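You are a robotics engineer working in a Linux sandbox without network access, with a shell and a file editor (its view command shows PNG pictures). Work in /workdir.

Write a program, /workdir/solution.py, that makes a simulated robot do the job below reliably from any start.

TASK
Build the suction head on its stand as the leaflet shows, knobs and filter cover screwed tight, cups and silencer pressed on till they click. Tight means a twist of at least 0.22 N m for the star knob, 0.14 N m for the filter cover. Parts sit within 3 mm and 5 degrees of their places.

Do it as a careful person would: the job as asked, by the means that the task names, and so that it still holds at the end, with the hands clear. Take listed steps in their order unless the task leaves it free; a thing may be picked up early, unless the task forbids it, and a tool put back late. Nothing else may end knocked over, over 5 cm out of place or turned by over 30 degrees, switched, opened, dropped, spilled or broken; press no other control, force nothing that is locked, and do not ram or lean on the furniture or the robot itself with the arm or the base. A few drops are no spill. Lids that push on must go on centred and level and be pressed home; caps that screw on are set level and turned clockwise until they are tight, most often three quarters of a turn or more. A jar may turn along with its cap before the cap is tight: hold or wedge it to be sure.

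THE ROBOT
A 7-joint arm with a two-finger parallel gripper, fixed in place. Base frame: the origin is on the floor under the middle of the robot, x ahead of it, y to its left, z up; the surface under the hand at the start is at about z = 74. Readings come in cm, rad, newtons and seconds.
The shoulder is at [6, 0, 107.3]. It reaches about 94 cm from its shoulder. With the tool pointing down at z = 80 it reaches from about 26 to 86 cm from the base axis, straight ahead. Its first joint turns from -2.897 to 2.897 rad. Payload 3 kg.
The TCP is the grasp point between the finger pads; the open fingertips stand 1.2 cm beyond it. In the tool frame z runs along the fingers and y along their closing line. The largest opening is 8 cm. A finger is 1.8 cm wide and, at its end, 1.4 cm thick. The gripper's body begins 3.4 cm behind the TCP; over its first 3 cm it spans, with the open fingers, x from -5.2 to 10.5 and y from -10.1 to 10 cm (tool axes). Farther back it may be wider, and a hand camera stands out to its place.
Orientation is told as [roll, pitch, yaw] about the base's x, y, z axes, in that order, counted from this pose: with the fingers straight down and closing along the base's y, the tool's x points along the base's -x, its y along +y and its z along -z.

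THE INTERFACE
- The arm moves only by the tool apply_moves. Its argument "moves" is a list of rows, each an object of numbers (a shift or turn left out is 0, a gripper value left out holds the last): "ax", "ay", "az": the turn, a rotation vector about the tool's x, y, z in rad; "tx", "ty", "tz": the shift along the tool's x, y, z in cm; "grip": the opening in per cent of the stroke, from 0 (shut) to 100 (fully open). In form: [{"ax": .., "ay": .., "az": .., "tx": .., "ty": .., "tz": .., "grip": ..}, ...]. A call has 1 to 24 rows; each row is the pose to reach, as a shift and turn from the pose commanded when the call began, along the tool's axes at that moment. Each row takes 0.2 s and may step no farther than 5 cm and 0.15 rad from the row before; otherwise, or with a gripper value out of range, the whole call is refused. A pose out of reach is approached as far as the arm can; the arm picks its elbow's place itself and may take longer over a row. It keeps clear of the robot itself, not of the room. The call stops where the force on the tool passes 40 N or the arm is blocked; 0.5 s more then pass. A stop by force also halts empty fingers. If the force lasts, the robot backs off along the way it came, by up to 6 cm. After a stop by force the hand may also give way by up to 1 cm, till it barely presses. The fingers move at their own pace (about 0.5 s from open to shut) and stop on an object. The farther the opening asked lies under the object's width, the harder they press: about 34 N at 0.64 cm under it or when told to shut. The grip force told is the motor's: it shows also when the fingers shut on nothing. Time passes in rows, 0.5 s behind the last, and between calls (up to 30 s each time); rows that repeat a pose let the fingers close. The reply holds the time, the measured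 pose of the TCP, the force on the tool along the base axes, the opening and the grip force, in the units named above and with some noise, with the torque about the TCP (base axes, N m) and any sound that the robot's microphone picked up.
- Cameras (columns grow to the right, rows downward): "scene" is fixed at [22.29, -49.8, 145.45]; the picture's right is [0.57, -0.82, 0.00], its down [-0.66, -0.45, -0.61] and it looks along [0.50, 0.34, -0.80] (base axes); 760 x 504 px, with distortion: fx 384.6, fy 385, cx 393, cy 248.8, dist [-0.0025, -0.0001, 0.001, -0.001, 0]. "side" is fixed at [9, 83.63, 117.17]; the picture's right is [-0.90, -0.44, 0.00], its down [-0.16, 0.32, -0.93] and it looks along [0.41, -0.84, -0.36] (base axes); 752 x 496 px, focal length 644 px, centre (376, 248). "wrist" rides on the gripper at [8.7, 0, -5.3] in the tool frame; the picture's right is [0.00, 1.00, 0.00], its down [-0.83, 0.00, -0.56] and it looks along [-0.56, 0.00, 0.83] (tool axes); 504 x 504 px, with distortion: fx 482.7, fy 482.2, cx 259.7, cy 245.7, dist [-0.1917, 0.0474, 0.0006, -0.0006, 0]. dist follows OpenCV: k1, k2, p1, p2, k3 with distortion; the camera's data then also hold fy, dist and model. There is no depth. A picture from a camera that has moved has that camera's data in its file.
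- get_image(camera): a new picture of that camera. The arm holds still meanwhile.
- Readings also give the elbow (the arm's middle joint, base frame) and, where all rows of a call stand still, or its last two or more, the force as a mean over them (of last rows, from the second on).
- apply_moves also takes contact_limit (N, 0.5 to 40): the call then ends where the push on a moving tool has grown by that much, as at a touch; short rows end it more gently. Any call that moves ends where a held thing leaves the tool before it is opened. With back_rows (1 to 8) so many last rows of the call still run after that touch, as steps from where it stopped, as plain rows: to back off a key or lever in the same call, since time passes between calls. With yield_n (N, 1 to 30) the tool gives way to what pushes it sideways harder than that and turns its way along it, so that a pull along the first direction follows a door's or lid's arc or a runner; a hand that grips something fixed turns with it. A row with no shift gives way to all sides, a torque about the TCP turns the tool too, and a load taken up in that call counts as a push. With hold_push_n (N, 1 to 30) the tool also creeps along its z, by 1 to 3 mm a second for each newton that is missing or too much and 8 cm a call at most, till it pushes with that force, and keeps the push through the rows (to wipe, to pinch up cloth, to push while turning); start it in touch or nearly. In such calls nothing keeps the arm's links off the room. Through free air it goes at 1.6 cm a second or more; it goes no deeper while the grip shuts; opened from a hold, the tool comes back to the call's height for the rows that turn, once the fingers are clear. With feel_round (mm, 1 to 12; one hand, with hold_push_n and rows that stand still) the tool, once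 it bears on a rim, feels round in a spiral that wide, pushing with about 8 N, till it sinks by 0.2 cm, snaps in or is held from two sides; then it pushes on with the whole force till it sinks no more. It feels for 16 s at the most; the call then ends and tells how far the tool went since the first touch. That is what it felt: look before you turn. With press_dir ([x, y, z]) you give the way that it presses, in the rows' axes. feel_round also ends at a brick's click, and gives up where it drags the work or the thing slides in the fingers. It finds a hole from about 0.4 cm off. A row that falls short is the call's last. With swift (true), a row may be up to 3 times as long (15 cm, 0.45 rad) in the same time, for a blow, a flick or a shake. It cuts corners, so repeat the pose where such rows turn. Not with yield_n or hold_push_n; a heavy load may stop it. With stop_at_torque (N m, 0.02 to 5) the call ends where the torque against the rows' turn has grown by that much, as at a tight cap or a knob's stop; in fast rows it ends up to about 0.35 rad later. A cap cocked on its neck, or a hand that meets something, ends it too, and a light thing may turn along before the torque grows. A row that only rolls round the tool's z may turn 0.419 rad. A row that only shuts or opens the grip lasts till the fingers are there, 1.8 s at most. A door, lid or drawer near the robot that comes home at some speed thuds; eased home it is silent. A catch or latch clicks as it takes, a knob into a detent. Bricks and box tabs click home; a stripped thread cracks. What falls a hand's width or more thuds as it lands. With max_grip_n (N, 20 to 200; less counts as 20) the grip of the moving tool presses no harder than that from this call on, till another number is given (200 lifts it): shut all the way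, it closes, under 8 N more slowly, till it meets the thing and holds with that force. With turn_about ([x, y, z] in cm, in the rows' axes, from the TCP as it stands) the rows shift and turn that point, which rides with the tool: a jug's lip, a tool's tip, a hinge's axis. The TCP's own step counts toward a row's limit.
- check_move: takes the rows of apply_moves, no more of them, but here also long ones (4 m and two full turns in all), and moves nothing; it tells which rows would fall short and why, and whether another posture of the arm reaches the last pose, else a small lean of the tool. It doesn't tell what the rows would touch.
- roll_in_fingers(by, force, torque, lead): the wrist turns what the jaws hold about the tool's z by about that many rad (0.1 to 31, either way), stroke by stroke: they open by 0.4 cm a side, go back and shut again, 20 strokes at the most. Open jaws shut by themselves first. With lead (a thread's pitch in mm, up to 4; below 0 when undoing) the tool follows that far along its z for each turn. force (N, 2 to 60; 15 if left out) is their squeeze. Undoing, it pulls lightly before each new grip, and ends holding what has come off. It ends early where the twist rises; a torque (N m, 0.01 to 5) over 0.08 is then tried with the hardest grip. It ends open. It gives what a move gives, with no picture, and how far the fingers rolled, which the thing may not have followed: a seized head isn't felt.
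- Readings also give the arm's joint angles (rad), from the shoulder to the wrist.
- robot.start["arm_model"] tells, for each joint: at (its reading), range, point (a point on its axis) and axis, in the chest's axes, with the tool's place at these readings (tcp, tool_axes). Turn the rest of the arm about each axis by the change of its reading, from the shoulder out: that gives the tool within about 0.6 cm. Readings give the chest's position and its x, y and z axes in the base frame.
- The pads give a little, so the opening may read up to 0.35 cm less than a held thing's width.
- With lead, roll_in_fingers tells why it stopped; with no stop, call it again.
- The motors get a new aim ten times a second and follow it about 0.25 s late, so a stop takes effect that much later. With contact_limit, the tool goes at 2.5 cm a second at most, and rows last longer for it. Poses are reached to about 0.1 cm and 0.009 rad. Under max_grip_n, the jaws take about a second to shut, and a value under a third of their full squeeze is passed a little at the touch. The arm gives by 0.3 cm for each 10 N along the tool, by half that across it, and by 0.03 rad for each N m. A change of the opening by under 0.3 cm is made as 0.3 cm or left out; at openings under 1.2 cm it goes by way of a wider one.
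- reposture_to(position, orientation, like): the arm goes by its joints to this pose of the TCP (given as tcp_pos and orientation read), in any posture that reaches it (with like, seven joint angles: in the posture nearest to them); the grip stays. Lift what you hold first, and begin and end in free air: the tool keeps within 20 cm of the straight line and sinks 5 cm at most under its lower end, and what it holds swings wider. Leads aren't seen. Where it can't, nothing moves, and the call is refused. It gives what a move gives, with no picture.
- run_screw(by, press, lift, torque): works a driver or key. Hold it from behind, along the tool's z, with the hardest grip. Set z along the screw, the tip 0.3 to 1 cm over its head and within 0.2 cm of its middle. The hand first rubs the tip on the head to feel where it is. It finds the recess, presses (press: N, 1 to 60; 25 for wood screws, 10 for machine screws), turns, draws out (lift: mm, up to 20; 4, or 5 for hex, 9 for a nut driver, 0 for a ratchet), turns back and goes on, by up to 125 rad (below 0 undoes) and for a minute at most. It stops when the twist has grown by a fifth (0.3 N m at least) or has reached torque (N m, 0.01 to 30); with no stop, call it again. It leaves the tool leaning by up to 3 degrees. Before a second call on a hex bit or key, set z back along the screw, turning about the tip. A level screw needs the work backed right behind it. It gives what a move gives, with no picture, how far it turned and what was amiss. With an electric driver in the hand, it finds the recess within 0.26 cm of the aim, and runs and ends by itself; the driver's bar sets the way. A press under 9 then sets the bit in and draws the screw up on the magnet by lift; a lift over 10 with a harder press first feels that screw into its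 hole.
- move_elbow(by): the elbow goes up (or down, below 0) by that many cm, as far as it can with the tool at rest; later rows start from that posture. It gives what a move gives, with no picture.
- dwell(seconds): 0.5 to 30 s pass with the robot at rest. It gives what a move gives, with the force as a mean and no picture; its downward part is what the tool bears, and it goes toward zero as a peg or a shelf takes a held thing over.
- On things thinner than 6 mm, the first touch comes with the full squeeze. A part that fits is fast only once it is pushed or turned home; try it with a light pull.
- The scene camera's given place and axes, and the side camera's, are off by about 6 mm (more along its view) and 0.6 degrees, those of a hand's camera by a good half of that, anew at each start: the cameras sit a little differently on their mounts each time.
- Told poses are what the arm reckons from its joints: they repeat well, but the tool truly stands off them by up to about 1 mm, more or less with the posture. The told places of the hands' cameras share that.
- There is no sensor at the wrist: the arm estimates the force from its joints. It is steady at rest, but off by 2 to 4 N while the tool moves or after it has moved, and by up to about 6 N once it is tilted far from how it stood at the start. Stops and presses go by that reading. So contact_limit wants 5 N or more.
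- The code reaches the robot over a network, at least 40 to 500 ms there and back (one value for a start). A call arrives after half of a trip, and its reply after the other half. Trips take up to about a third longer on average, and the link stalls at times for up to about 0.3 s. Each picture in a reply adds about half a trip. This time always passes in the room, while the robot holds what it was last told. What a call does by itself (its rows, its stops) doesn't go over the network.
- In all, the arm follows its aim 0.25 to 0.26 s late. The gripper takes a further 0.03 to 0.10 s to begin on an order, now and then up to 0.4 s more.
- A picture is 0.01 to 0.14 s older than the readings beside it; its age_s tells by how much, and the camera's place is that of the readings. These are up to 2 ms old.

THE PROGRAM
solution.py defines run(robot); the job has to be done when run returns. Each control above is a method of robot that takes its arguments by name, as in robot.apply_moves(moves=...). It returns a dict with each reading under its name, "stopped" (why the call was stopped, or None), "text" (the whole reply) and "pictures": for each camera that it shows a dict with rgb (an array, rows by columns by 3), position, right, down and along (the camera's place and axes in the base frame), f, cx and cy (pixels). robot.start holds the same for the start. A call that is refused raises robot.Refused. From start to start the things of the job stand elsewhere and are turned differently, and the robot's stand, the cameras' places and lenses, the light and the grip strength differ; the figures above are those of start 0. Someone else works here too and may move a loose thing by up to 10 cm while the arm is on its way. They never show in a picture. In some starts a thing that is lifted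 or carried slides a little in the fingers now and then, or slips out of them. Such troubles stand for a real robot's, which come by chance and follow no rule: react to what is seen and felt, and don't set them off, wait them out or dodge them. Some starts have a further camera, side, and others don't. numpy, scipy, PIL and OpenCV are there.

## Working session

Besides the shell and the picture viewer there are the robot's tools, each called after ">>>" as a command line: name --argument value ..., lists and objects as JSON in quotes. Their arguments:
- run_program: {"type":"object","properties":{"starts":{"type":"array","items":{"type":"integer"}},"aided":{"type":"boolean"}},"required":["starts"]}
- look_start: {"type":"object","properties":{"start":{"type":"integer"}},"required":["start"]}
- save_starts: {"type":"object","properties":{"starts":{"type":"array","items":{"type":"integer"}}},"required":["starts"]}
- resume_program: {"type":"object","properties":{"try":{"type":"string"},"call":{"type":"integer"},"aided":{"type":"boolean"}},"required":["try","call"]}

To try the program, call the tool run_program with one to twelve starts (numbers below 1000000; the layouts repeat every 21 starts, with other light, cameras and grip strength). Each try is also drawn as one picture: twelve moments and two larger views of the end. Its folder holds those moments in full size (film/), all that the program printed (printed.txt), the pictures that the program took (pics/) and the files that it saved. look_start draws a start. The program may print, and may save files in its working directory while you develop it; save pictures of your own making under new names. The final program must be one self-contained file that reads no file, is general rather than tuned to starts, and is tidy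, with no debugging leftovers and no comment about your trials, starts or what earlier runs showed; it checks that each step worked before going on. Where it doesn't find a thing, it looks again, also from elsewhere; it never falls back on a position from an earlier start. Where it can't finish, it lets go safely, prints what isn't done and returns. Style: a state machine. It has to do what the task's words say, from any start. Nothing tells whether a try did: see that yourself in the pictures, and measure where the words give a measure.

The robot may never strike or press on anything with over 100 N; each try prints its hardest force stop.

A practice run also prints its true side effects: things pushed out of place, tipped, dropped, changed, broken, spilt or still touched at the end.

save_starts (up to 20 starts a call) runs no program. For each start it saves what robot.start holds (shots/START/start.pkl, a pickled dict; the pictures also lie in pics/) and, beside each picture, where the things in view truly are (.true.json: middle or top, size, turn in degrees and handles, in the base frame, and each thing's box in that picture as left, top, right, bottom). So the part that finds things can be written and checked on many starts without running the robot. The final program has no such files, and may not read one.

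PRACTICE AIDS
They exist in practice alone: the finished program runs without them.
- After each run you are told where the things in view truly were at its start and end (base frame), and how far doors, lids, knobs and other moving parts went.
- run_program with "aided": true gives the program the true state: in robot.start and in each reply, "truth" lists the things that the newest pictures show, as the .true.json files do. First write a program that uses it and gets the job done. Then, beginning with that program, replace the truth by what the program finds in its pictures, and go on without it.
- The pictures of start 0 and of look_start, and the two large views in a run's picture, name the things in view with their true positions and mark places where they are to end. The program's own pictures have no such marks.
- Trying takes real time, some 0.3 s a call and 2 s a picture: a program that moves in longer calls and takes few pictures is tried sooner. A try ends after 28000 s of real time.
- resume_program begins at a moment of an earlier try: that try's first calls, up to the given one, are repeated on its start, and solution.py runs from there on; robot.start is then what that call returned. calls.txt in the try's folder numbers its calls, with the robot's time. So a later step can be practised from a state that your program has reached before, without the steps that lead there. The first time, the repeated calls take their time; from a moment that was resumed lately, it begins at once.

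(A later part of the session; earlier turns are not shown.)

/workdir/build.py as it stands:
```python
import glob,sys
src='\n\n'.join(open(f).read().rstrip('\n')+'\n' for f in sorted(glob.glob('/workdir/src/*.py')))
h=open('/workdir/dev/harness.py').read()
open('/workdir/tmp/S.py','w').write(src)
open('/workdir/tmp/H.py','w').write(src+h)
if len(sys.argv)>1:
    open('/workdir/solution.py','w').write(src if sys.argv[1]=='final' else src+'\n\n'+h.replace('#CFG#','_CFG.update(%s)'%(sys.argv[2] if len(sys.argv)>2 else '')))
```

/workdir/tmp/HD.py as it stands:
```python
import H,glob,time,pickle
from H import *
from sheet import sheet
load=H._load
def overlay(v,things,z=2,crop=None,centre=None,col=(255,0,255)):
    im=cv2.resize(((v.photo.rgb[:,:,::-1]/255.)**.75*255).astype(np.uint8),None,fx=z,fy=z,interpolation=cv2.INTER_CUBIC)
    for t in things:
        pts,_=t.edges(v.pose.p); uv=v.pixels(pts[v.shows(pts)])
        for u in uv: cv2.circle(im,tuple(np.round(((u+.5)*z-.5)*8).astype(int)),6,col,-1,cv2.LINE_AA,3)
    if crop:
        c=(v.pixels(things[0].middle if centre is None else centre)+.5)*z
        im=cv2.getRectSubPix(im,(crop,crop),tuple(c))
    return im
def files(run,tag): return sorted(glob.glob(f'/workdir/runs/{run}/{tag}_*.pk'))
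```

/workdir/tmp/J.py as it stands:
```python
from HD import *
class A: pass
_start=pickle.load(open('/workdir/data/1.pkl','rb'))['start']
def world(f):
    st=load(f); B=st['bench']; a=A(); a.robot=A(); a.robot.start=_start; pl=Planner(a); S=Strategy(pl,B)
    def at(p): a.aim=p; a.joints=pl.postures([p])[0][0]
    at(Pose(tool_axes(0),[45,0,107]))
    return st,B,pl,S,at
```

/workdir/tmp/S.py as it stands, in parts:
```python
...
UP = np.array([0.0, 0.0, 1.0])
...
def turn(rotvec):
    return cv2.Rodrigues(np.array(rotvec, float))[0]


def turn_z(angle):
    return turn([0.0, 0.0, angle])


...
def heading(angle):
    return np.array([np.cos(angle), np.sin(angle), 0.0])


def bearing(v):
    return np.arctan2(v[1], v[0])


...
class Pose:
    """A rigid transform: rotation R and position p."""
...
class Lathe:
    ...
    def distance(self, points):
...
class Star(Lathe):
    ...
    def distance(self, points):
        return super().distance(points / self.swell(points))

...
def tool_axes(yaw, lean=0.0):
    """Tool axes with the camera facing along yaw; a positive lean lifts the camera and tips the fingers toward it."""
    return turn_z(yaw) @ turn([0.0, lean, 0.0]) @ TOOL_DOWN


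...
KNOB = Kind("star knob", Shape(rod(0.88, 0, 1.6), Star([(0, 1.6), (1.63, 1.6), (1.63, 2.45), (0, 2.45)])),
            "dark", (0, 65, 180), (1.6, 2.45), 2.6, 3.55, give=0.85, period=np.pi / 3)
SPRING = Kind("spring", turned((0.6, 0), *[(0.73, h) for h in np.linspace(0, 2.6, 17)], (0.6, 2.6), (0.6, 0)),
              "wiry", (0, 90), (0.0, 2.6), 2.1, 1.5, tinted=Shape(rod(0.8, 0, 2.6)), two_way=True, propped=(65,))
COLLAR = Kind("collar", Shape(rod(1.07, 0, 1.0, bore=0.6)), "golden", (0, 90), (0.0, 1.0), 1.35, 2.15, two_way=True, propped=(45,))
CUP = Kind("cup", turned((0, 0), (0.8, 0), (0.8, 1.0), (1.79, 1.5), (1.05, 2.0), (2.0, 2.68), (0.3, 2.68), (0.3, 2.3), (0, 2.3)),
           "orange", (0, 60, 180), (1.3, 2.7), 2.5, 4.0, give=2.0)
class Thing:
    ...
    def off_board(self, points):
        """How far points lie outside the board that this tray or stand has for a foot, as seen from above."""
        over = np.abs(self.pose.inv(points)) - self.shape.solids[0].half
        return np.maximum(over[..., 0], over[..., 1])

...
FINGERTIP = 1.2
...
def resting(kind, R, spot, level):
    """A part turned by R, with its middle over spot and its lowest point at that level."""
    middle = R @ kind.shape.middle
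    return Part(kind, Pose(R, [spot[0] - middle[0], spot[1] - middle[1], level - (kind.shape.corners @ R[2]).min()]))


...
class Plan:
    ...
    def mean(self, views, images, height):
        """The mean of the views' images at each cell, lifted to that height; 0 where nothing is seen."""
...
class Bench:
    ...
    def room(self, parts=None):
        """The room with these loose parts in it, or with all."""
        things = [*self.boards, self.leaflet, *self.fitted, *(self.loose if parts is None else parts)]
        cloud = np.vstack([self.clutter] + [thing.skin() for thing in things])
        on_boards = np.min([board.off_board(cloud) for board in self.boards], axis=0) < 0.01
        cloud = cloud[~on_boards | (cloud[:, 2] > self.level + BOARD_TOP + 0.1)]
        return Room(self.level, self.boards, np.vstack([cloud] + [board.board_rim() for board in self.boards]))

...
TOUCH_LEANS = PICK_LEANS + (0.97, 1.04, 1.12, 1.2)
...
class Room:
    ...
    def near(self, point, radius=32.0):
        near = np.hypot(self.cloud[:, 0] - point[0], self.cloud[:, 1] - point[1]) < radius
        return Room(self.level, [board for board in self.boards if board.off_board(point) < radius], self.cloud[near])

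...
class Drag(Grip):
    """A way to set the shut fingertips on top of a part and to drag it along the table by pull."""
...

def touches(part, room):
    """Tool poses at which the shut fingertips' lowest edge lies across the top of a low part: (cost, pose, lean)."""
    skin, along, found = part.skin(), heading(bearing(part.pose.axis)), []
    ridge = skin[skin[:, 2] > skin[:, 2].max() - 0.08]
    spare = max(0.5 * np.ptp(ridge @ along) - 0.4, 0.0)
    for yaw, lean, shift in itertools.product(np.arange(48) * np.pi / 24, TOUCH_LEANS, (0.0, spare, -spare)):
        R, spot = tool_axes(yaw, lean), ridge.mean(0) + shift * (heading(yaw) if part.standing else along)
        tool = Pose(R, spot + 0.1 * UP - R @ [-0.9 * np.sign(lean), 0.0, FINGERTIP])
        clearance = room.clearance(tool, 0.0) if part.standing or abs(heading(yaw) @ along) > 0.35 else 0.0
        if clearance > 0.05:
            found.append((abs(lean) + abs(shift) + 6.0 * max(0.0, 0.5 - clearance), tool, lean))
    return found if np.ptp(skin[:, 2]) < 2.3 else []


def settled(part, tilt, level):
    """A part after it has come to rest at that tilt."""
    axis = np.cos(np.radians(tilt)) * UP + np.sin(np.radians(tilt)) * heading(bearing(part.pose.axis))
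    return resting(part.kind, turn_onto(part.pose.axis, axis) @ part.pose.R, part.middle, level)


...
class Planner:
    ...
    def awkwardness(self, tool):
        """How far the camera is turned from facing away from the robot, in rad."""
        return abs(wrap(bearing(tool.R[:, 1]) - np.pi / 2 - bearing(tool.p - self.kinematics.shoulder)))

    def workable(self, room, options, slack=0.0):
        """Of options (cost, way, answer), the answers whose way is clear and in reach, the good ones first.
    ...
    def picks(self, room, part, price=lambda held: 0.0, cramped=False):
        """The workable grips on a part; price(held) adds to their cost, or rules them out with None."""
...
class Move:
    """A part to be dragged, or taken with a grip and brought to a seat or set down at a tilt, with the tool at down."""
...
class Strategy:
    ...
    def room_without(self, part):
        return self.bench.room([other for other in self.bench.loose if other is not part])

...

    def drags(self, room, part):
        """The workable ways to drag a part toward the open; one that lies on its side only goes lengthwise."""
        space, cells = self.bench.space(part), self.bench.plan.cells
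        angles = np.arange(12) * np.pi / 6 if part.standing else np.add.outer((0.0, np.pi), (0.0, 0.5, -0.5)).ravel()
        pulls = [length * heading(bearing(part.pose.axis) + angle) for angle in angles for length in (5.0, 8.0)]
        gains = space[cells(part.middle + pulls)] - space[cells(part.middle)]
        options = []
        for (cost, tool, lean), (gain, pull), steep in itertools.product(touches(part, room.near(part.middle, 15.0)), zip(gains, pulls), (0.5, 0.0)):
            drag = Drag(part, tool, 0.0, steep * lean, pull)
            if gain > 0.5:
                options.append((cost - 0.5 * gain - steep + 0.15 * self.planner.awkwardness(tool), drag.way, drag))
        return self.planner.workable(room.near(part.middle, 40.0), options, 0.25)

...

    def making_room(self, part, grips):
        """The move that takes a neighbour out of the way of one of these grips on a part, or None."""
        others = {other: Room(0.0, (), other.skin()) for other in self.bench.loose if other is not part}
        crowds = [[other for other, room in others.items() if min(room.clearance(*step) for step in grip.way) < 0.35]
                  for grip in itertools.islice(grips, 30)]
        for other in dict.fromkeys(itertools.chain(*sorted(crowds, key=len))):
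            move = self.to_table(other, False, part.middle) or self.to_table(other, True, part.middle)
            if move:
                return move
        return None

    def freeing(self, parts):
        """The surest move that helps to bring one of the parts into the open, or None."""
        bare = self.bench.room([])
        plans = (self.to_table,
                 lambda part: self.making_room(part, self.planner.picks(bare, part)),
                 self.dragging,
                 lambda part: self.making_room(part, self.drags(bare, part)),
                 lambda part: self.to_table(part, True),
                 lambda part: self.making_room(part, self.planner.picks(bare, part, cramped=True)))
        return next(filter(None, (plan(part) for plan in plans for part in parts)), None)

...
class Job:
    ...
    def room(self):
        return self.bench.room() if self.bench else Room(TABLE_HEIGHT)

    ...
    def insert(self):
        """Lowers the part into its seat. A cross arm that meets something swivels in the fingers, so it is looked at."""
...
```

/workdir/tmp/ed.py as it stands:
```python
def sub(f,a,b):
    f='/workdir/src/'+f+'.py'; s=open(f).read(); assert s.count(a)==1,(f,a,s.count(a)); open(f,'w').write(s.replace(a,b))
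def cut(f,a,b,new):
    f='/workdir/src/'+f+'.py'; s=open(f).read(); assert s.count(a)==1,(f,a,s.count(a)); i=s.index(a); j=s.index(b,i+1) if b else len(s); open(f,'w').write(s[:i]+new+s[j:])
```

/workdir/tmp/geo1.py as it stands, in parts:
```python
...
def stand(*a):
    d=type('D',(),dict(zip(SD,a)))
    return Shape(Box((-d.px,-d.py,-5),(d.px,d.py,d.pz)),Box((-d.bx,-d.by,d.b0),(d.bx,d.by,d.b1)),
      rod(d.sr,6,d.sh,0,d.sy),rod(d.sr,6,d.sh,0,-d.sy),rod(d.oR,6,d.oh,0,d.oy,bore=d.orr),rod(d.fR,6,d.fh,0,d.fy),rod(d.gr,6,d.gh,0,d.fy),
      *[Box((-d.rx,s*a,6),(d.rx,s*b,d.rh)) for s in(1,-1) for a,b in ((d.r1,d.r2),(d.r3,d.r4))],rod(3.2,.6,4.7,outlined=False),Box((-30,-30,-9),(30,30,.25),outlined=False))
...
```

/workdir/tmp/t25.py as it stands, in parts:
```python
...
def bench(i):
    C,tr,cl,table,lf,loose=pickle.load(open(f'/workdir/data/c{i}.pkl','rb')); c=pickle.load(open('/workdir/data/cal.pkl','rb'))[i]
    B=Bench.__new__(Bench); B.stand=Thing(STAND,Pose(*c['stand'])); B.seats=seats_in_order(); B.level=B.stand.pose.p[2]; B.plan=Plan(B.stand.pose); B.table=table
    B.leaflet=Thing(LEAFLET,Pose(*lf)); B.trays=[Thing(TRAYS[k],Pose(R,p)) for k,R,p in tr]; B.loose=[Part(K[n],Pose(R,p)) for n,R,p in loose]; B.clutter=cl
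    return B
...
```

```bash
cd /workdir; cat src/a_base.py | head -120; echo ...; grep -n -E '^(def|class|[A-Z_]+ =)' src/a_base.py | sed -n '14,60p' | cut -c1-110
```

```text
import collections
import copy
import functools
import itertools
from dataclasses import dataclass, replace

import cv2
import numpy as np
from scipy import ndimage
from scipy.spatial.transform import Rotation

UP = np.array([0.0, 0.0, 1.0])
TOOL_DOWN = np.diag([-1.0, 1.0, -1.0])


# ---------------------------------------------------------------- geometry

def first(pair):
    return pair[0]


def unit(v):
    v = np.asarray(v, float)
    return v / (np.linalg.norm(v, axis=-1, keepdims=True) + 1e-12)


def turn(rotvec):
    return cv2.Rodrigues(np.array(rotvec, float))[0]


def turn_z(angle):
    return turn([0.0, 0.0, angle])


def rotvec_of(R):
    return Rotation.from_matrix(R).as_rotvec()


def heading(angle):
    return np.array([np.cos(angle), np.sin(angle), 0.0])


def bearing(v):
    return np.arctan2(v[1], v[0])


def wrap(angle, period=2 * np.pi):
    return (angle + period / 2) % period - period / 2


def angle_between(a, b):
    return np.arccos(np.clip(unit(a) @ unit(b), -1.0, 1.0))


def turn_onto(a, b):
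    """The shortest rotation that takes direction a to direction b."""
    axis = np.cross(a, b)
    if np.linalg.norm(axis) < 1e-6:
        axis = np.cross(a, np.eye(3)[np.argmin(np.abs(a))])
    return turn(unit(axis) * angle_between(a, b))


class Pose:
    """A rigid transform: rotation R and position p."""

    def __init__(self, R=None, p=(0.0, 0.0, 0.0)):
        self.R = np.eye(3) if R is None else np.array(R, float)
        self.p = np.array(p, float)

    def __matmul__(self, other):
        return Pose(self.R @ other.R, self.R @ other.p + self.p)

    def __call__(self, points):
        return np.asarray(points, float) @ self.R.T + self.p

    @property
    def inv(self):
        return Pose(self.R.T, -self.R.T @ self.p)

    @property
    def axis(self):
        return self.R[:, 2]

    def shifted(self, shift):
        return Pose(self.R, self.p + shift)

    def nudged(self, x):
        """Shifted by x[:3] and turned about its own origin by x[3:], both in the outer frame."""
        return Pose(turn(x[3:6]) @ self.R, self.p + x[:3])

    def back(self, distance):
        return self.shifted(-distance * self.axis)

    def turned_about(self, point, R):
        return Pose(R @ self.R, R @ (self.p - point) + point)


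# ---------------------------------------------------------------- solids

class Lathe:
    """A solid of revolution about a vertical line through (x, y); section is its (radius, height) outline."""

    CELL = 0.02
    RIM = 1.0

    def __init__(self, section, x=0.0, y=0.0, outlined=True):
        self.section = np.array(section, float)
        self.centre = np.array([x, y, 0.0])
        self.outlined = outlined
        self.radius = self.section[:, 0].max()
        self.low, self.high = self.section[:, 1].min(), self.section[:, 1].max()
        self.corner = np.array([-self.radius - self.RIM, self.low - self.RIM])
        size = np.array([2 * self.radius, self.high - self.low]) + 2 * self.RIM
        solid = np.zeros((size[::-1] / self.CELL).astype(int) + 1, np.uint8)
        for side in (1, -1):
            outline = (self.section * [side, 1] - self.corner) / self.CELL
            cv2.fillPoly(solid, [np.round(outline).astype(np.int32)], 1)
        outside = cv2.distanceTransform(1 - solid, cv2.DIST_L2, 5)
        self.field = (outside - cv2.distanceTransform(solid, cv2.DIST_L2, 5)) * self.CELL

...
100:class Lathe:
166:class Star(Lathe):
184:class Box:
212:def segment(a, b, step=0.2):
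219:def rod(r, low, high, x=0.0, y=0.0, bore=0.0, outlined=True):
224:class Shape:
```

```bash
cd /workdir; python3 - <<'E'
import sys; sys.path.insert(0,'tmp')
from ed import *
cut('f_plan','def touches(part, room):','def settled','''def touches(part, room, squarely):
    """Tool poses at which the shut fingertips' lowest edge lies on a part's top, squarely if asked: (cost, pose, lean)."""
    skin, along, found = part.skin(), heading(bearing(part.pose.axis)), []
    ridge = skin[skin[:, 2] > skin[:, 2].max() - 0.08]
    spare = max(0.5 * np.ptp(ridge @ along) - 0.4, 0.0)
    for yaw, lean, shift in itertools.product(np.arange(48) * np.pi / 24, TOUCH_LEANS, {0.0, spare, -spare}):
        R, spot = tool_axes(yaw, lean), ridge.mean(0) + shift * (heading(yaw) if part.standing else along)
        tool = Pose(R, spot + 0.1 * UP - R @ [-0.9 * np.sign(lean), 0.0, FINGERTIP])
        clearance = 0.0 if squarely and abs(heading(yaw) @ along) < 0.35 else room.clearance(tool, 0.0)
        if clearance > 0.05:
            found.append((abs(lean) + abs(shift) + 6.0 * max(0.0, 0.5 - clearance), tool, lean))
    return found


''')
cut('f_plan','    def drags(self','    def making_room','''    def drags(self, room, part, anyhow=False):
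        """The workable ways to drag a part toward the open; unless anyhow, only those that don't roll or topple it."""
        if np.ptp(part.skin()[:, 2]) > 2.3 and not anyhow:
            return iter(())
        lengthwise, space, cells = not (part.standing or anyhow), self.bench.space(part), self.bench.plan.cells
        angles = np.add.outer((0.0, np.pi), (0.0, 0.5, -0.5)).ravel() if lengthwise else np.arange(12) * np.pi / 6
        pulls = [length * heading(bearing(part.pose.axis) + angle) for angle in angles for length in (5.0, 8.0)]
        gains = space[cells(part.middle + pulls)] - space[cells(part.middle)]
        options = []
        for cost, tool, lean in touches(part, room.near(part.middle, 15.0), lengthwise):
            for i, steep in itertools.product(np.flatnonzero(gains > 0.5), (0.5, 0.0)):
                drag = Drag(part, tool, 0.0, steep * lean, pulls[i])
                options.append((cost - 0.5 * gains[i] - steep + 0.15 * self.planner.awkwardness(tool), drag.way, drag))
        return self.planner.workable(room.near(part.middle, 40.0), options, 0.25)

    def dragging(self, part, anyhow=False):
        return next((Move(part, drag) for drag in self.drags(self.room_without(part), part, anyhow)), None)

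''')
sub('f_plan','''                 lambda part: self.making_room(part, self.planner.picks(bare, part, cramped=True)))''','''                 lambda part: self.making_room(part, self.planner.picks(bare, part, cramped=True)),
                 lambda part: self.dragging(part, True))''')
E
python3 build.py; cd tmp; cat > x6.py <<'E'
from J import *
import time,sys
f=files('026_start22','state')[-4]
st,B,pl,S,at=world(f); K={k.name:k for k in (COLLAR,SPRING,CUP,KNOB)}
rng=np.random.default_rng(0)
for a in sys.argv[1:]:
    k,tilt=a.split(':'); k=K[k]; tilt=int(tilt); print(a); t=time.time()
    for y in (0,3,6,9,12,14):
        row=''
        for x in (-9,-7.5,-4.5,-3,0,3,4.5,7.5,9):
            spot=B.stand.pose([x,y,0]); lev=B.level+(B.stand.off_board(spot)<0)
            part=resting(k,turn_z(rng.uniform(0,6.3))@turn([np.radians(tilt),0,0]),spot,lev); B.loose=[part]
            if B.stand.distance(part.skin()).min()<-0.1: row+=' #'; continue
            row+=' '+('P' if any(pl.picks(S.room_without(part),part)) else 'D' if S.dragging(part) else 'A' if S.dragging(part,True) else '.')
        print('%3d'%y,row,flush=True)
    print('%.0fs'%(time.time()-t))
E
(timeout 570 python3 x6.py collar:0 spring:90 > a1.txt 2>&1 &  timeout 570 python3 x6.py cup:0 cup:60 > a2.txt 2>&1; wait); paste a1.txt a2.txt
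```

```text
collar:0	cup:0
  0  D . . # # # . . P	  0  A A # # # # . A P
  3  D D . . # . . D P	  3  A A . # # # . A P
  6  D D # # . # # D D	  6  A A # # . # # A P
  9  D . . . . . . . .	  9  A A . . . . A A A
 12  D D . D D D D D D	 12  A A A A P P A A A
 14  D D D D D D D D D	 14  P P P P P P P P P
272s	245s
spring:90	cup:60
  0  D . . # # # . . A	  0  A . # # # # . . A
  3  D D . . # . . A D	  3  A # . # # # . A A
  6  D D # # . # # . D	  6  A A # # # # # A A
  9  D . . . . . . . A	  9  A A . . . . . . A
 12  D D D D D D D D D	 12  A A A . . . A A A
 14  P D P D D D P P D	 14  P A P A A A P P P
187s	68s
```

```bash
cd /workdir; python3 build.py; python3 -m pyflakes tmp/S.py 2>&1 | head -5; for f in src/*.py; do awk -v f=$(basename $f .py) 'length>120{print f":"NR": "$0}' $f; done | grep -E '^(a_|b_|d_vision:)' ; for f in src/*.py; do awk 'length>120' $f; done | wc -l; python3 - <<'E'
import re,ast
s=open('/workdir/tmp/S.py').read(); t=ast.parse(s)
names=set()
for n in ast.walk(t):
    if isinstance(n,(ast.FunctionDef,ast.ClassDef)): names.add(n.name)
    if isinstance(n,ast.Name) and isinstance(n.ctx,ast.Store): names.add(n.id)
    if isinstance(n,ast.Attribute) and isinstance(n.ctx,ast.Store): names.add(n.attr)
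    if isinstance(n,ast.arg): names.add(n.arg)
print([n for n in names if len(re.findall(r'\b'+n+r'\b',s))<2])
stored={n.attr for n in ast.walk(t) if isinstance(n,ast.Attribute) and isinstance(n.ctx,ast.Store)}; loaded={n.attr for n in ast.walk(t) if isinstance(n,ast.Attribute) and isinstance(n.ctx,ast.Load)}
print(stored-loaded)
for f in ast.walk(t):
    if isinstance(f,ast.FunctionDef):
        st={n.id for n in ast.walk(f) if isinstance(n,ast.Name) and isinstance(n.ctx,ast.Store)}|{a.arg for a in f.args.args}; ld={n.id for n in ast.walk(f) if isinstance(n,ast.Name) and isinstance(n.ctx,ast.Load)}
        if st-ld-{'_','self'}: print(f.name,st-ld-{'_','self'})
E
```

```text
python3.13: No module named pyflakes
d_vision:172:         return found * (steps[best + 1] + 0.25 * (a - c) / np.minimum(a - 2 * b + c, -1e-6)), found * np.minimum(b / 15, 1)
d_vision:175:         """A thing's edge points; per point the picture's edge in pixels from it, its weight, and pixels per cm moved."""
d_vision:251:                     best = (scores.max(), Pose(R, view.point_at(spot + shift, TABLE_HEIGHT + 8.0) - R @ [0, SPIGOT, 8.0]))
41
['__matmul__', '__call__']
{'force'}
edges {'eye'}
edges {'eye'}
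```

```bash
cd /workdir; cat src/d_vision.py
```

```text
# ---------------------------------------------------------------- pictures

LEAST_LIKENESS = 0.4
COLOURS = {  # the range of hue, and that of saturation
    "blue": (205, 232, 0.42, 2.0), "orange": (3, 29, 0.5, 2.0), "golden": (33, 63, 0.24, 2.0),
    "green": (95, 170, 0.27, 2.0), "smoky": (175, 228, 0.075, 0.42)}


def within(x, low, high, soft):
    """1 where x lies between low and high, falling to 0 over soft."""
    return np.clip(np.minimum(x - low, high - x) / soft + 0.5, 0.0, 1.0)


def sample(image, uv, method=cv2.INTER_LINEAR):
    """The image at pixels uv, an array of any shape by 2."""
    flat = uv.reshape(-1, 2).astype(np.float32)
    padded = np.resize(flat, (-(-len(flat) // 256) or 1, 256, 2))
    values = cv2.remap(image, padded, None, method)
    return values.reshape(-1, *image.shape[2:])[:len(flat)].reshape(*uv.shape[:-1], *image.shape[2:])


def lattice(reach, step):
    """Offsets in a plane within reach of the origin, the nearest first."""
    ticks = np.arange(-int(reach / step), int(reach / step) + 1) * step
    offsets = np.stack(np.meshgrid(ticks, ticks), -1).reshape(-1, 2)
    lengths = np.linalg.norm(offsets, axis=1)
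    return offsets[np.argsort(lengths, kind="stable")[:(lengths <= reach).sum()]]


class Photo:
    """A picture's pixels and what is worked out from them; white is the colour of the bare table."""

    def __init__(self, rgb, white):
        self.rgb = np.asarray(rgb, np.uint8)
        self.white = np.float32(np.median(self.rgb, (0, 1)) if white is None else white)

    @functools.lru_cache(4)
    def hsv(self):
        return cv2.split(cv2.cvtColor(cv2.GaussianBlur(self.rgb / self.white, (0, 0), 0.7), cv2.COLOR_RGB2HSV))

    @functools.lru_cache(10)
    def slopes(self):
        tone = np.sqrt(self.rgb / self.white + 0.03) * 256
        return cv2.Scharr(tone, -1, 1, 0) / 32, cv2.Scharr(tone, -1, 0, 1) / 32

    @functools.lru_cache(16)
    def grain(self):
        """Cosine and sine of twice the edges' direction, scaled from 0 on plain ground to 1 on a clear edge."""
        du, dv = self.slopes()
        mean = np.full((1, 3), 1 / 3)
        x, y = (cv2.GaussianBlur(cv2.transform(image, mean), (0, 0), 0.7) for image in (du * du - dv * dv, 2 * du * dv))
        scale = cv2.magnitude(x, y) + 12.0
        return cv2.merge([x / scale, y / scale])

    @functools.lru_cache(50)
    def busy(self):
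        return cv2.GaussianBlur(cv2.magnitude(*cv2.split(self.grain())), (0, 0), 1.0)

    @functools.lru_cache(50)
    def bare(self):
        """A mask of the wide stretches of plain grey."""
        plain = ((self.busy() < 0.45) & (self.hsv()[1] < 0.13)).astype(np.uint8)
        plain = cv2.morphologyEx(plain, cv2.MORPH_OPEN, np.ones((9, 9)))
        _, labels, stats, _ = cv2.connectedComponentsWithStats(plain)
        return plain & (stats[:, 4] > 6000)[labels]

    @functools.lru_cache(50)
    def tint(self, name):
        """How well each pixel suits a kind of surface, from 0 to 1."""
        hue, saturation, value = self.hsv()
        if name in COLOURS:
            low, high, least, most = COLOURS[name]
            return within(hue, low, high, 6) * within(saturation, least, most, min(0.6 * least, 0.15))
        grey = within(saturation, -1, 0.2, 0.1)
        if name == "dark":
            return grey * within(value, -1, 0.8, 0.45)
        if name == "pale":
            return grey * (0.15 + 0.85 * within(value / cv2.blur(value, (71, 71)), 1.15, 9, 0.2))
        detail = cv2.GaussianBlur(np.abs(value - cv2.GaussianBlur(value, (0, 0), 1.6)), (0, 0), 1.3)
        return grey * within(detail, 0.028, 9, 0.025)


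class View:
    """A photo and the camera that took it."""

    def __init__(self, picture, mount=Pose(), white=None, hand=None):
        axes = np.stack([picture["right"], picture["down"], picture["along"]], 1)
        self.told = Pose(Rotation.from_matrix(axes).as_matrix(), picture["position"])
        self.pose = self.told @ mount
        self.focal = np.array([picture["f"], picture.get("fy", picture["f"])])
        self.middle = np.array([picture["cx"], picture["cy"]])
        self.lens = np.array(picture.get("dist", np.zeros(5)), float)
        self.photo = Photo(picture["rgb"], white)
        self.open = cv2.erode(1 - self.cover([hand] if hand else []), np.ones((7, 7)), borderValue=0)

    def cover(self, things):
        """A mask of the pixels that the things take up."""
        mask = np.zeros(self.photo.rgb.shape[:2], np.uint8)
        for thing in things:
            for hull in thing.shape.hulls():
                cv2.fillConvexPoly(mask, cv2.convexHull(self.pixels(thing.pose(hull)).astype(np.int32)), 1)
        return mask

    def without(self, things):
        """The same view, blind to what lies on or behind the things."""
        rest = copy.copy(self)
        rest.open = self.open & cv2.erode(1 - self.cover(things), np.ones((5, 5)))
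        return rest

    def traced(self, things):
        """A mask of the pixels on and next to the things' edges."""
        mask = np.zeros_like(self.open)
        for thing in things:
            points, tangents = thing.edges(self.pose.p)
            strokes = self.pixels(np.stack([points - 0.3 * tangents, points + 0.3 * tangents], 1))
            cv2.polylines(mask, np.round(strokes).astype(np.int32), False, 1, 8)
        return mask

    def pixels(self, points):
        local = self.pose.inv(points)
        x, y = np.moveaxis(np.clip(local[..., :2] / np.maximum(local[..., 2:], 0.1), -1.5, 1.5), -1, 0)
        k1, k2, p1, p2, k3 = self.lens
        r2 = x * x + y * y
        gain = 1 + r2 * (k1 + r2 * (k2 + r2 * k3))
        bent = [x * gain + 2 * p1 * x * y + p2 * (r2 + 2 * x * x), y * gain + 2 * p2 * x * y + p1 * (r2 + 2 * y * y)]
        return np.stack(bent, -1) * self.focal + self.middle

    def shows(self, points, blockers=()):
        """Which points are in the picture, and behind neither the fingers nor the blockers."""
        seen = sample(self.open, self.pixels(points), cv2.INTER_NEAREST) > 0
        for blocker in blockers:
            if seen.any():
                seen[seen] = ~blocker.hides(points[seen], self.pose.p)
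        return seen

    def point_at(self, uv, height):
        """Where the sight line through a pixel is at that height."""
        flat = cv2.undistortPoints((np.reshape(uv, (1, 1, 2)) - self.middle) / self.focal, np.eye(3), self.lens)
        ray = self.pose.R @ np.append(flat, 1.0)
        return self.pose.p + ray * (height - self.pose.p[2]) / min(ray[2], -0.05)

    def outline(self, points, tangents):
        """The pixels of edge points, and the edges' normals in the picture."""
        uv = self.pixels(points)
        return uv, unit(self.pixels(points + 0.01 * tangents) - uv)[..., ::-1] * [1, -1]

    def agreement(self, uv, normals):
        """How well the picture's edges run along the given ones, from -1 to 1."""
        grain = sample(self.photo.grain(), uv)
        nu, nv = normals[..., 0], normals[..., 1]
        return grain[..., 0] * (nu * nu - nv * nv) + grain[..., 1] * 2 * nu * nv

    def best_shift(self, uv, normals, reach):
        """The shift in pixels, within reach, that lays these edges on the picture's."""
        shifts = lattice(reach, 1.5)
        few = slice(None, None, len(uv) // 200 + 1)
        return shifts[self.agreement(uv[few] + shifts[:, None], normals[few]).sum(1).argmax()]

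    def nearest_edges(self, uv, normals, reach):
        """How many pixels along each normal the picture's edge lies, and how clear it is."""
        steps = np.arange(-reach - 0.5, reach + 0.51, 0.5)
        du, dv = (sample(slope, uv[:, None] + normals[:, None] * steps[:, None], cv2.INTER_CUBIC)
                  for slope in self.photo.slopes())
        nu, nv = normals[:, 0, None, None], normals[:, 1, None, None]
        across, along = np.linalg.norm(du * nu + dv * nv, axis=2), np.linalg.norm(du * nv - dv * nu, axis=2)
        middle = across[:, 1:-1]
        peak = (middle >= across[:, :-2]) & (middle > across[:, 2:]) & (middle > np.maximum(2 * along[:, 1:-1], 3))
        merit = peak * np.sqrt(np.minimum(middle, 30)) * np.exp(-(steps[1:-1] / reach) ** 2)
        rows, best = np.arange(len(uv)), merit.argmax(1)
        a, b, c = (across[rows, best + i] for i in range(3))
        found = merit[rows, best] > 0
        return found * (steps[best + 1] + 0.25 * (a - c) / np.minimum(a - 2 * b + c, -1e-6)), found * np.minimum(b / 15, 1)

    def edge_gaps(self, thing, reach, blockers=()):
        """A thing's edge points; per point the picture's edge in pixels from it, its weight, and pixels per cm moved."""
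        points, tangents = thing.edges(self.pose.p)
        seen = self.shows(points, blockers)
        points, (uv, normals) = points[seen], self.outline(points[seen], tangents[seen])
        shift, near = (self.best_shift(uv, normals, reach), 4) if reach > 6 else (np.zeros(2), reach)
        gaps, clear = self.nearest_edges(uv + shift, normals, near)
        weights = clear / (1 + (4 * gaps / near) ** 2)
        rates = ((self.pixels(points[:, None] + 0.01 * np.eye(3)) - uv[:, None]) * normals[:, None]).sum(2) / 0.01
        return points, gaps + normals @ shift, weights / (1 + weights.sum() / 60), rates


def fit(thing, views, spread, reaches, blockers=(), frame=None):
    """The thing moved onto its edges in the views; spread is how far it may be off, in cm and rad in that frame."""
    frame = frame or Pose(p=thing.middle)
    basis, middle = np.kron(np.eye(2), frame.R), frame.p
    stiffness = basis @ np.diag(1 / np.square(spread)) @ basis.T
    x, moved = np.zeros(6), thing
    for reach in reaches:
        H, g = stiffness.copy(), -stiffness @ x
        for view in views:
            points, gaps, weights, rates = view.edge_gaps(moved, reach, blockers)
            J = np.hstack([rates, np.cross(points - middle - x[:3], rates)])
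            H += J.T @ (weights[:, None] * J)
            g += J.T @ (weights * gaps)
        x += np.linalg.solve(H, g)
        moved = thing.at(thing.pose.turned_about(middle, turn(x[3:])).shifted(x[:3]))
    return moved


def calibrate(stand, views, height_spread):
    """The stand, and the wrist camera's offset from its told place, that fit the stand's edges in all views."""
    stiffness = np.diag(1 / np.square([2.0, 2.0, height_spread, 1e-4, 1e-4, 0.1] + [0.3, 0.3, 0.6] + [0.007] * 3))
    x, moved = np.zeros(12), stand
    for reach in (40, 24, 16, 10, 8, 4, 3, 3, 2, 2, 1.5):
        H, g = stiffness.copy(), -stiffness @ x
        for view in views:
            points, gaps, weights, rates = view.edge_gaps(moved, reach)
            own = rates @ view.pose.R
            J = np.hstack([rates, np.cross(points - moved.pose.p, rates), -own, -np.cross(view.pose.inv(points), own)])
            H += J.T @ (weights[:, None] * J)
            g += J.T @ (weights * gaps)
        x += np.linalg.solve(H, g)
        moved, mount = stand.at(stand.pose.nudged(x[:6])), Pose().nudged(x[6:])
        for view in views:
            view.pose = view.told @ mount
    return moved, mount


def table_colour(stand, views):
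    """The colour of the table round the stand."""
    ring = stand.pose([[x, y, 0.0] for x in range(-16, 17) for y in range(-20, 21) if abs(x) > 7])
    return np.median([np.median(sample(view.photo.rgb, view.pixels(ring[view.shows(ring)])), 0) for view in views], 0)


def blobs(mask, least=4):
    """The middles of the mask's patches, largest first."""
    _, _, stats, middles = cv2.connectedComponentsWithStats(mask.astype(np.uint8))
    return [middles[i] for i in 1 + np.argsort(-stats[1:, 4]) if stats[i, 4] >= least]


def stand_guess(view):
    """The best match for the stand round any brass spot in the picture: (score, pose)."""
    hue, saturation, value = view.photo.hsv()
    points, tangents = STAND.edges(np.array([0.0, 0.0, 200.0]))
    top = points[:, 2] > BEAM_TOP - 0.2
    points, tangents = points[top] - [0.0, SPIGOT, 0.0], tangents[top]
    turns = np.array([turn_z(a) for a in np.arange(0, 2 * np.pi, 0.035)]).transpose(0, 2, 1)
    best = (0.0, Pose())
    for spot in blobs((hue > 30) & (hue < 65) & (saturation > 0.3) & (value > 0.4))[:60]:
        foot = view.point_at(spot, TABLE_HEIGHT + 8.0) - 8.0 * UP
        if 25 < np.hypot(*foot[:2]) < 90:
            uv, normals = view.outline(foot + points @ turns, tangents @ turns)
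            for shift in itertools.product((-2, 0, 2), repeat=2):
                scores = view.agreement(uv + shift, normals).mean(1)
                if scores.max() > best[0]:
                    R = turns[scores.argmax()].T
                    best = (scores.max(), Pose(R, view.point_at(spot + shift, TABLE_HEIGHT + 8.0) - R @ [0, SPIGOT, 8.0]))
    return best
```

```bash
cd /workdir; for f in src/*.py; do awk -v f=$(basename $f .py) 'length>120{print f":"NR":"$0}' $f; done | grep -v '^d_vision:' | cut -c1-60; sed -n 120,289p src/a_base.py
```

```text
c_models:24:          *[rod(r, 0.9, 1.7, x, y) for x in (-9.
c_models:59:EJECTOR = Kind("ejector", turned((0, 0), (0.7, 0
c_models:61:FILTER = Kind("filter element", Shape(rod(1.0, 0
c_models:62:SILENCER = Kind("silencer", turned((0.45, 0), (0
c_models:64:COVER = Kind("filter cover", turned((1.55, 0), (
c_models:72:COLLAR = Kind("collar", Shape(rod(1.07, 0, 1.0, 
c_models:73:CUP = Kind("cup", turned((0, 0), (0.8, 0), (0.8,
d_vision2:52:    return polished(part, views, blockers, prop
d_vision2:73:        option = expected.at(expected.pose.turn
d_vision2:75:        merits = edges + 0.5 * (inside - outsid
d_vision2:95:        yaws = np.arange(0, np.pi if kind.two_w
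d_vision2:117:    """The part of that kind near spot that th
d_vision2:208:        return share(wide & (np.abs(x) < 0.3))
d_vision2:228:    return max((Thing(shape, board.pose @ Pose
d_vision2:277:        return sum(part.kind is kind for part 
d_vision2:317:            unexplained = [mask & (1 - cv2.dil
d_vision2:332:        images = [view.photo.tint(kind.tint) *
d_vision2:336:        while len(found) < count + 10 and clue
d_vision2:357:        heights[(np.abs(face[..., 1]) < LEAFLE
d_vision2:375:        merit = np.minimum(space, 9.0) - 0.05 
e_arm:72:        self.take(self.robot.reposture_to(position=
f_plan:129:    side and yaw count from the part's axis and r
f_plan:138:    return 0.8 * abs(along) + abs(across + slant)
f_plan:153:    return [styled_grip(end, post, room, side, 0.
f_plan:166:        along = [(self.tool.shifted(share * self.
f_plan:172:    """Tool poses at which the shut fingertips' l
f_plan:260:        options = sorted(((cost + self.whim * sel
f_plan:270:            yield from (answer for _, joints, ans
f_plan:275:        ease = self.postures([pose for _, grip in
f_plan:292:        for (end, post), side in itertools.produc
f_plan:299:                styles = np.clip(self.random.norm
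f_plan:306:        for cost, grip in self.cramped_grips(part
f_plan:352:        return pose.shifted(rise * UP + unit(out)
f_plan:435:            for grip in itertools.islice(self.pla
g_job:141:        spots += [reach * heading(angle) + TABLE_H
g_job:176:        for x, z, swing, lean in ((0, 5, -1.2, 0.4
g_job:320:        """Brings the held part right over its sea
g_job:342:        """Lowers the part into its seat. A cross 

    def distance(self, points):
        r = np.hypot(points[..., 0] - self.centre[0], points[..., 1] - self.centre[1])
        h = points[..., 2]
        r_in = np.minimum(r, self.radius + self.RIM - self.CELL)
        h_in = np.clip(h, self.low - self.RIM, self.high + self.RIM - self.CELL)
        column = ((r_in - self.corner[0]) / self.CELL + 0.5).astype(int)
        row = ((h_in - self.corner[1]) / self.CELL + 0.5).astype(int)
        return self.field[row, column] + np.hypot(r - r_in, h - h_in)

    def ring(self, r, h, count):
        a = np.arange(count) * 2 * np.pi / count
        return np.stack([r * np.cos(a), r * np.sin(a), np.full(count, h)], 1) + self.centre

    def edges(self, eye):
        """Points and tangents of the rims and of the flanks as seen from eye."""
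        points, tangents = [], []
        eye = eye - self.centre
        for r, h in self.section:
            if r > 0.01:
                ring = self.ring(r, h, 12 + 6 * int(r * 3.1))
                points.append(ring)
                tangents.append(unit(np.roll(ring, -1, 0) - np.roll(ring, 1, 0)))
        for (r0, h0), (r1, h1) in zip(self.section, self.section[1:]):
            if h1 - h0 > 0.17 and min(r0, r1) > 0.01:
                touch = (r0 + (r1 - r0) / (h1 - h0) * (eye[2] - h0)) / (np.hypot(*eye[:2]) + 1e-9)
                for side in (1, -1):
                    out = heading(bearing(eye) + side * np.arccos(np.clip(touch, -1, 1)))
                    line = segment(self.centre + r0 * out + h0 * UP, self.centre + r1 * out + h1 * UP)
                    points.append(line[0])
                    tangents.append(line[1] * (abs(touch) < 1))
        return np.vstack(points), np.vstack(tangents)

    def hulls(self):
        """Convex pieces whose union is the outer form."""
        return [np.vstack([self.ring(r0, h0, 20), self.ring(r1, h1, 20)])
                for (r0, h0), (r1, h1) in zip(self.section, self.section[1:]) if h1 > h0]

    def skin(self, step):
        rings = []
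        for a, b in zip(self.section, self.section[1:]):
            for r, h in np.linspace(a, b, int(np.linalg.norm(b - a) / step) + 1, endpoint=False):
                rings.append(self.ring(r, h, int(2 * np.pi * r / step) + 1))
        return np.vstack(rings)


class Star(Lathe):
    """A disc with six lobes."""

    def swell(self, points):
        return 1 + 0.085 * np.cos(6 * np.arctan2(points[..., 1:2], points[..., :1])) * np.array([1, 1, 0])

    def distance(self, points):
        return super().distance(points / self.swell(points))

    def ring(self, r, h, count):
        points = super().ring(r, h, count)
        return points * self.swell(points)

    def edges(self, eye):
        rims = [self.ring(self.radius, h, 60) for h in (self.low, self.high)]
        return np.vstack(rims), np.vstack([unit(np.roll(rim, -1, 0) - np.roll(rim, 1, 0)) for rim in rims])


class Box:
    """A box along the axes, from corner low to corner high."""

    def __init__(self, low, high, outlined=True):
        self.centre = (np.array(low, float) + high) / 2
        self.half = np.abs(np.array(high, float) - low) / 2
        self.outlined = outlined
        self.corners = self.centre + self.half * np.array(list(itertools.product((-1, 1), repeat=3)))
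        lines = [segment(self.corners[i], self.corners[i | bit], 0.4)
                 for i in range(8) for bit in (1, 2, 4) if not i & bit]
        self.lines = tuple(np.vstack(part) for part in zip(*lines))

    def distance(self, points):
        over = [np.abs(points[..., i] - self.centre[i]) - self.half[i] for i in range(3)]
        return np.sqrt(sum(np.maximum(side, 0) ** 2 for side in over)) + np.minimum(np.max(over, axis=0), 0)

    def edges(self, eye):
        return self.lines

    def hulls(self):
        return [self.corners]

    def skin(self, step):
        ticks = [np.linspace(-h, h, int(np.ceil(2 * h / step)) + 1) for h in self.half]
        grid = np.stack(np.meshgrid(*ticks, indexing="ij"), -1).reshape(-1, 3)
        return grid[(np.abs(grid) > self.half - 1e-6).any(1)] + self.centre


def segment(a, b, step=0.2):
    """Points along a straight line, and its direction at each."""
    a, b = np.array(a, float), np.array(b, float)
    count = max(int(np.linalg.norm(b - a) / step + 0.37), 1)
    return a + np.outer((np.arange(count) + 0.5) / count, b - a), np.tile(unit(b - a), (count, 1))


def rod(r, low, high, x=0.0, y=0.0, bore=0.0, outlined=True):
    section = [(bore, low), (r, low), (r, high), (bore, high), (bore, low)]
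    return Lathe(section, x, y, outlined)


class Shape:
    """A union of solids."""

    SIGHT = np.geomspace(0.06, 14.0, 44)

    def __init__(self, *solids):
        self.solids = solids
        self.round = all(type(solid) is Lathe and not solid.centre.any() for solid in solids)
        self.corners = np.vstack(self.hulls())
        self.middle = (self.corners.min(0) + self.corners.max(0)) / 2
        self.half = self.corners.max(0) - self.middle
        self.radius = np.linalg.norm(self.corners - self.middle, axis=1).max()

    def distance(self, points):
        return np.min([solid.distance(points) for solid in self.solids], axis=0)

    def nearest(self, points, reach):
        """The distance of the nearest of points, or reach if that is less."""
        for i in (2, 0, 1):
            points = points[np.abs(points[:, i] - self.middle[i]) < self.half[i] + reach]
        return self.distance(points).min(initial=reach) if len(points) else reach

    def hidden(self, points, eye):
        ways = unit(eye - points)
        passing = np.linalg.norm(np.cross(self.middle - points, ways), axis=1) < self.radius
        if passing.any():
            sight = points[passing, None] + ways[passing, None] * self.SIGHT[:, None]
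            passing[passing] = self.distance(sight).min(1) < -0.03
        return passing

    def seen_from(self, eye, method):
        """A method's point sets for an eye that is rounded, so that they can be kept for the next time."""
        R = turn_z(bearing(eye)) if self.round else np.eye(3)
        eye = (eye - self.middle) @ R
        step = 2.0 ** np.floor(np.log2(np.linalg.norm(eye) / 16))
        return [points @ R.T for points in method(*(np.round(eye / step) * step + self.middle))]

    def edges(self, eye):
        """Points and tangents of the edges that can be seen from eye."""
        return self.seen_from(eye, self.find_edges)

    def probes(self, eye):
        """Points that lie just inside the outline as seen from eye, and points just outside it."""
        return self.seen_from(eye, self.find_probes)

    @functools.lru_cache(8000)
    def find_edges(self, *eye):
        found = [solid.edges(np.array(eye)) for solid in self.solids if solid.outlined]
        points, tangents = (np.vstack(part) for part in zip(*found))
        seen = tangents.any(1) & ~self.hidden(points, np.array(eye))
        return points[seen], tangents[seen]

    @functools.lru_cache(8000)
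    def find_probes(self, *eye):
        points, tangents = self.find_edges(*eye)
        aside = 0.25 * unit(np.cross(tangents, eye - points))
        points = np.vstack([points + aside, points - aside])
        least = self.distance(points[:, None] + unit(eye - points)[:, None] * np.linspace(-4, 4, 60)[:, None]).min(1)
        return [chosen[::len(chosen) // 60 + 1] for chosen in (points[least < -0.08], points[least > 0.17])]

    def hulls(self):
        return [hull for solid in self.solids for hull in solid.hulls()]

    def skin(self):
        return np.vstack([solid.skin(max(0.4, self.radius / 30)) for solid in self.solids])
```

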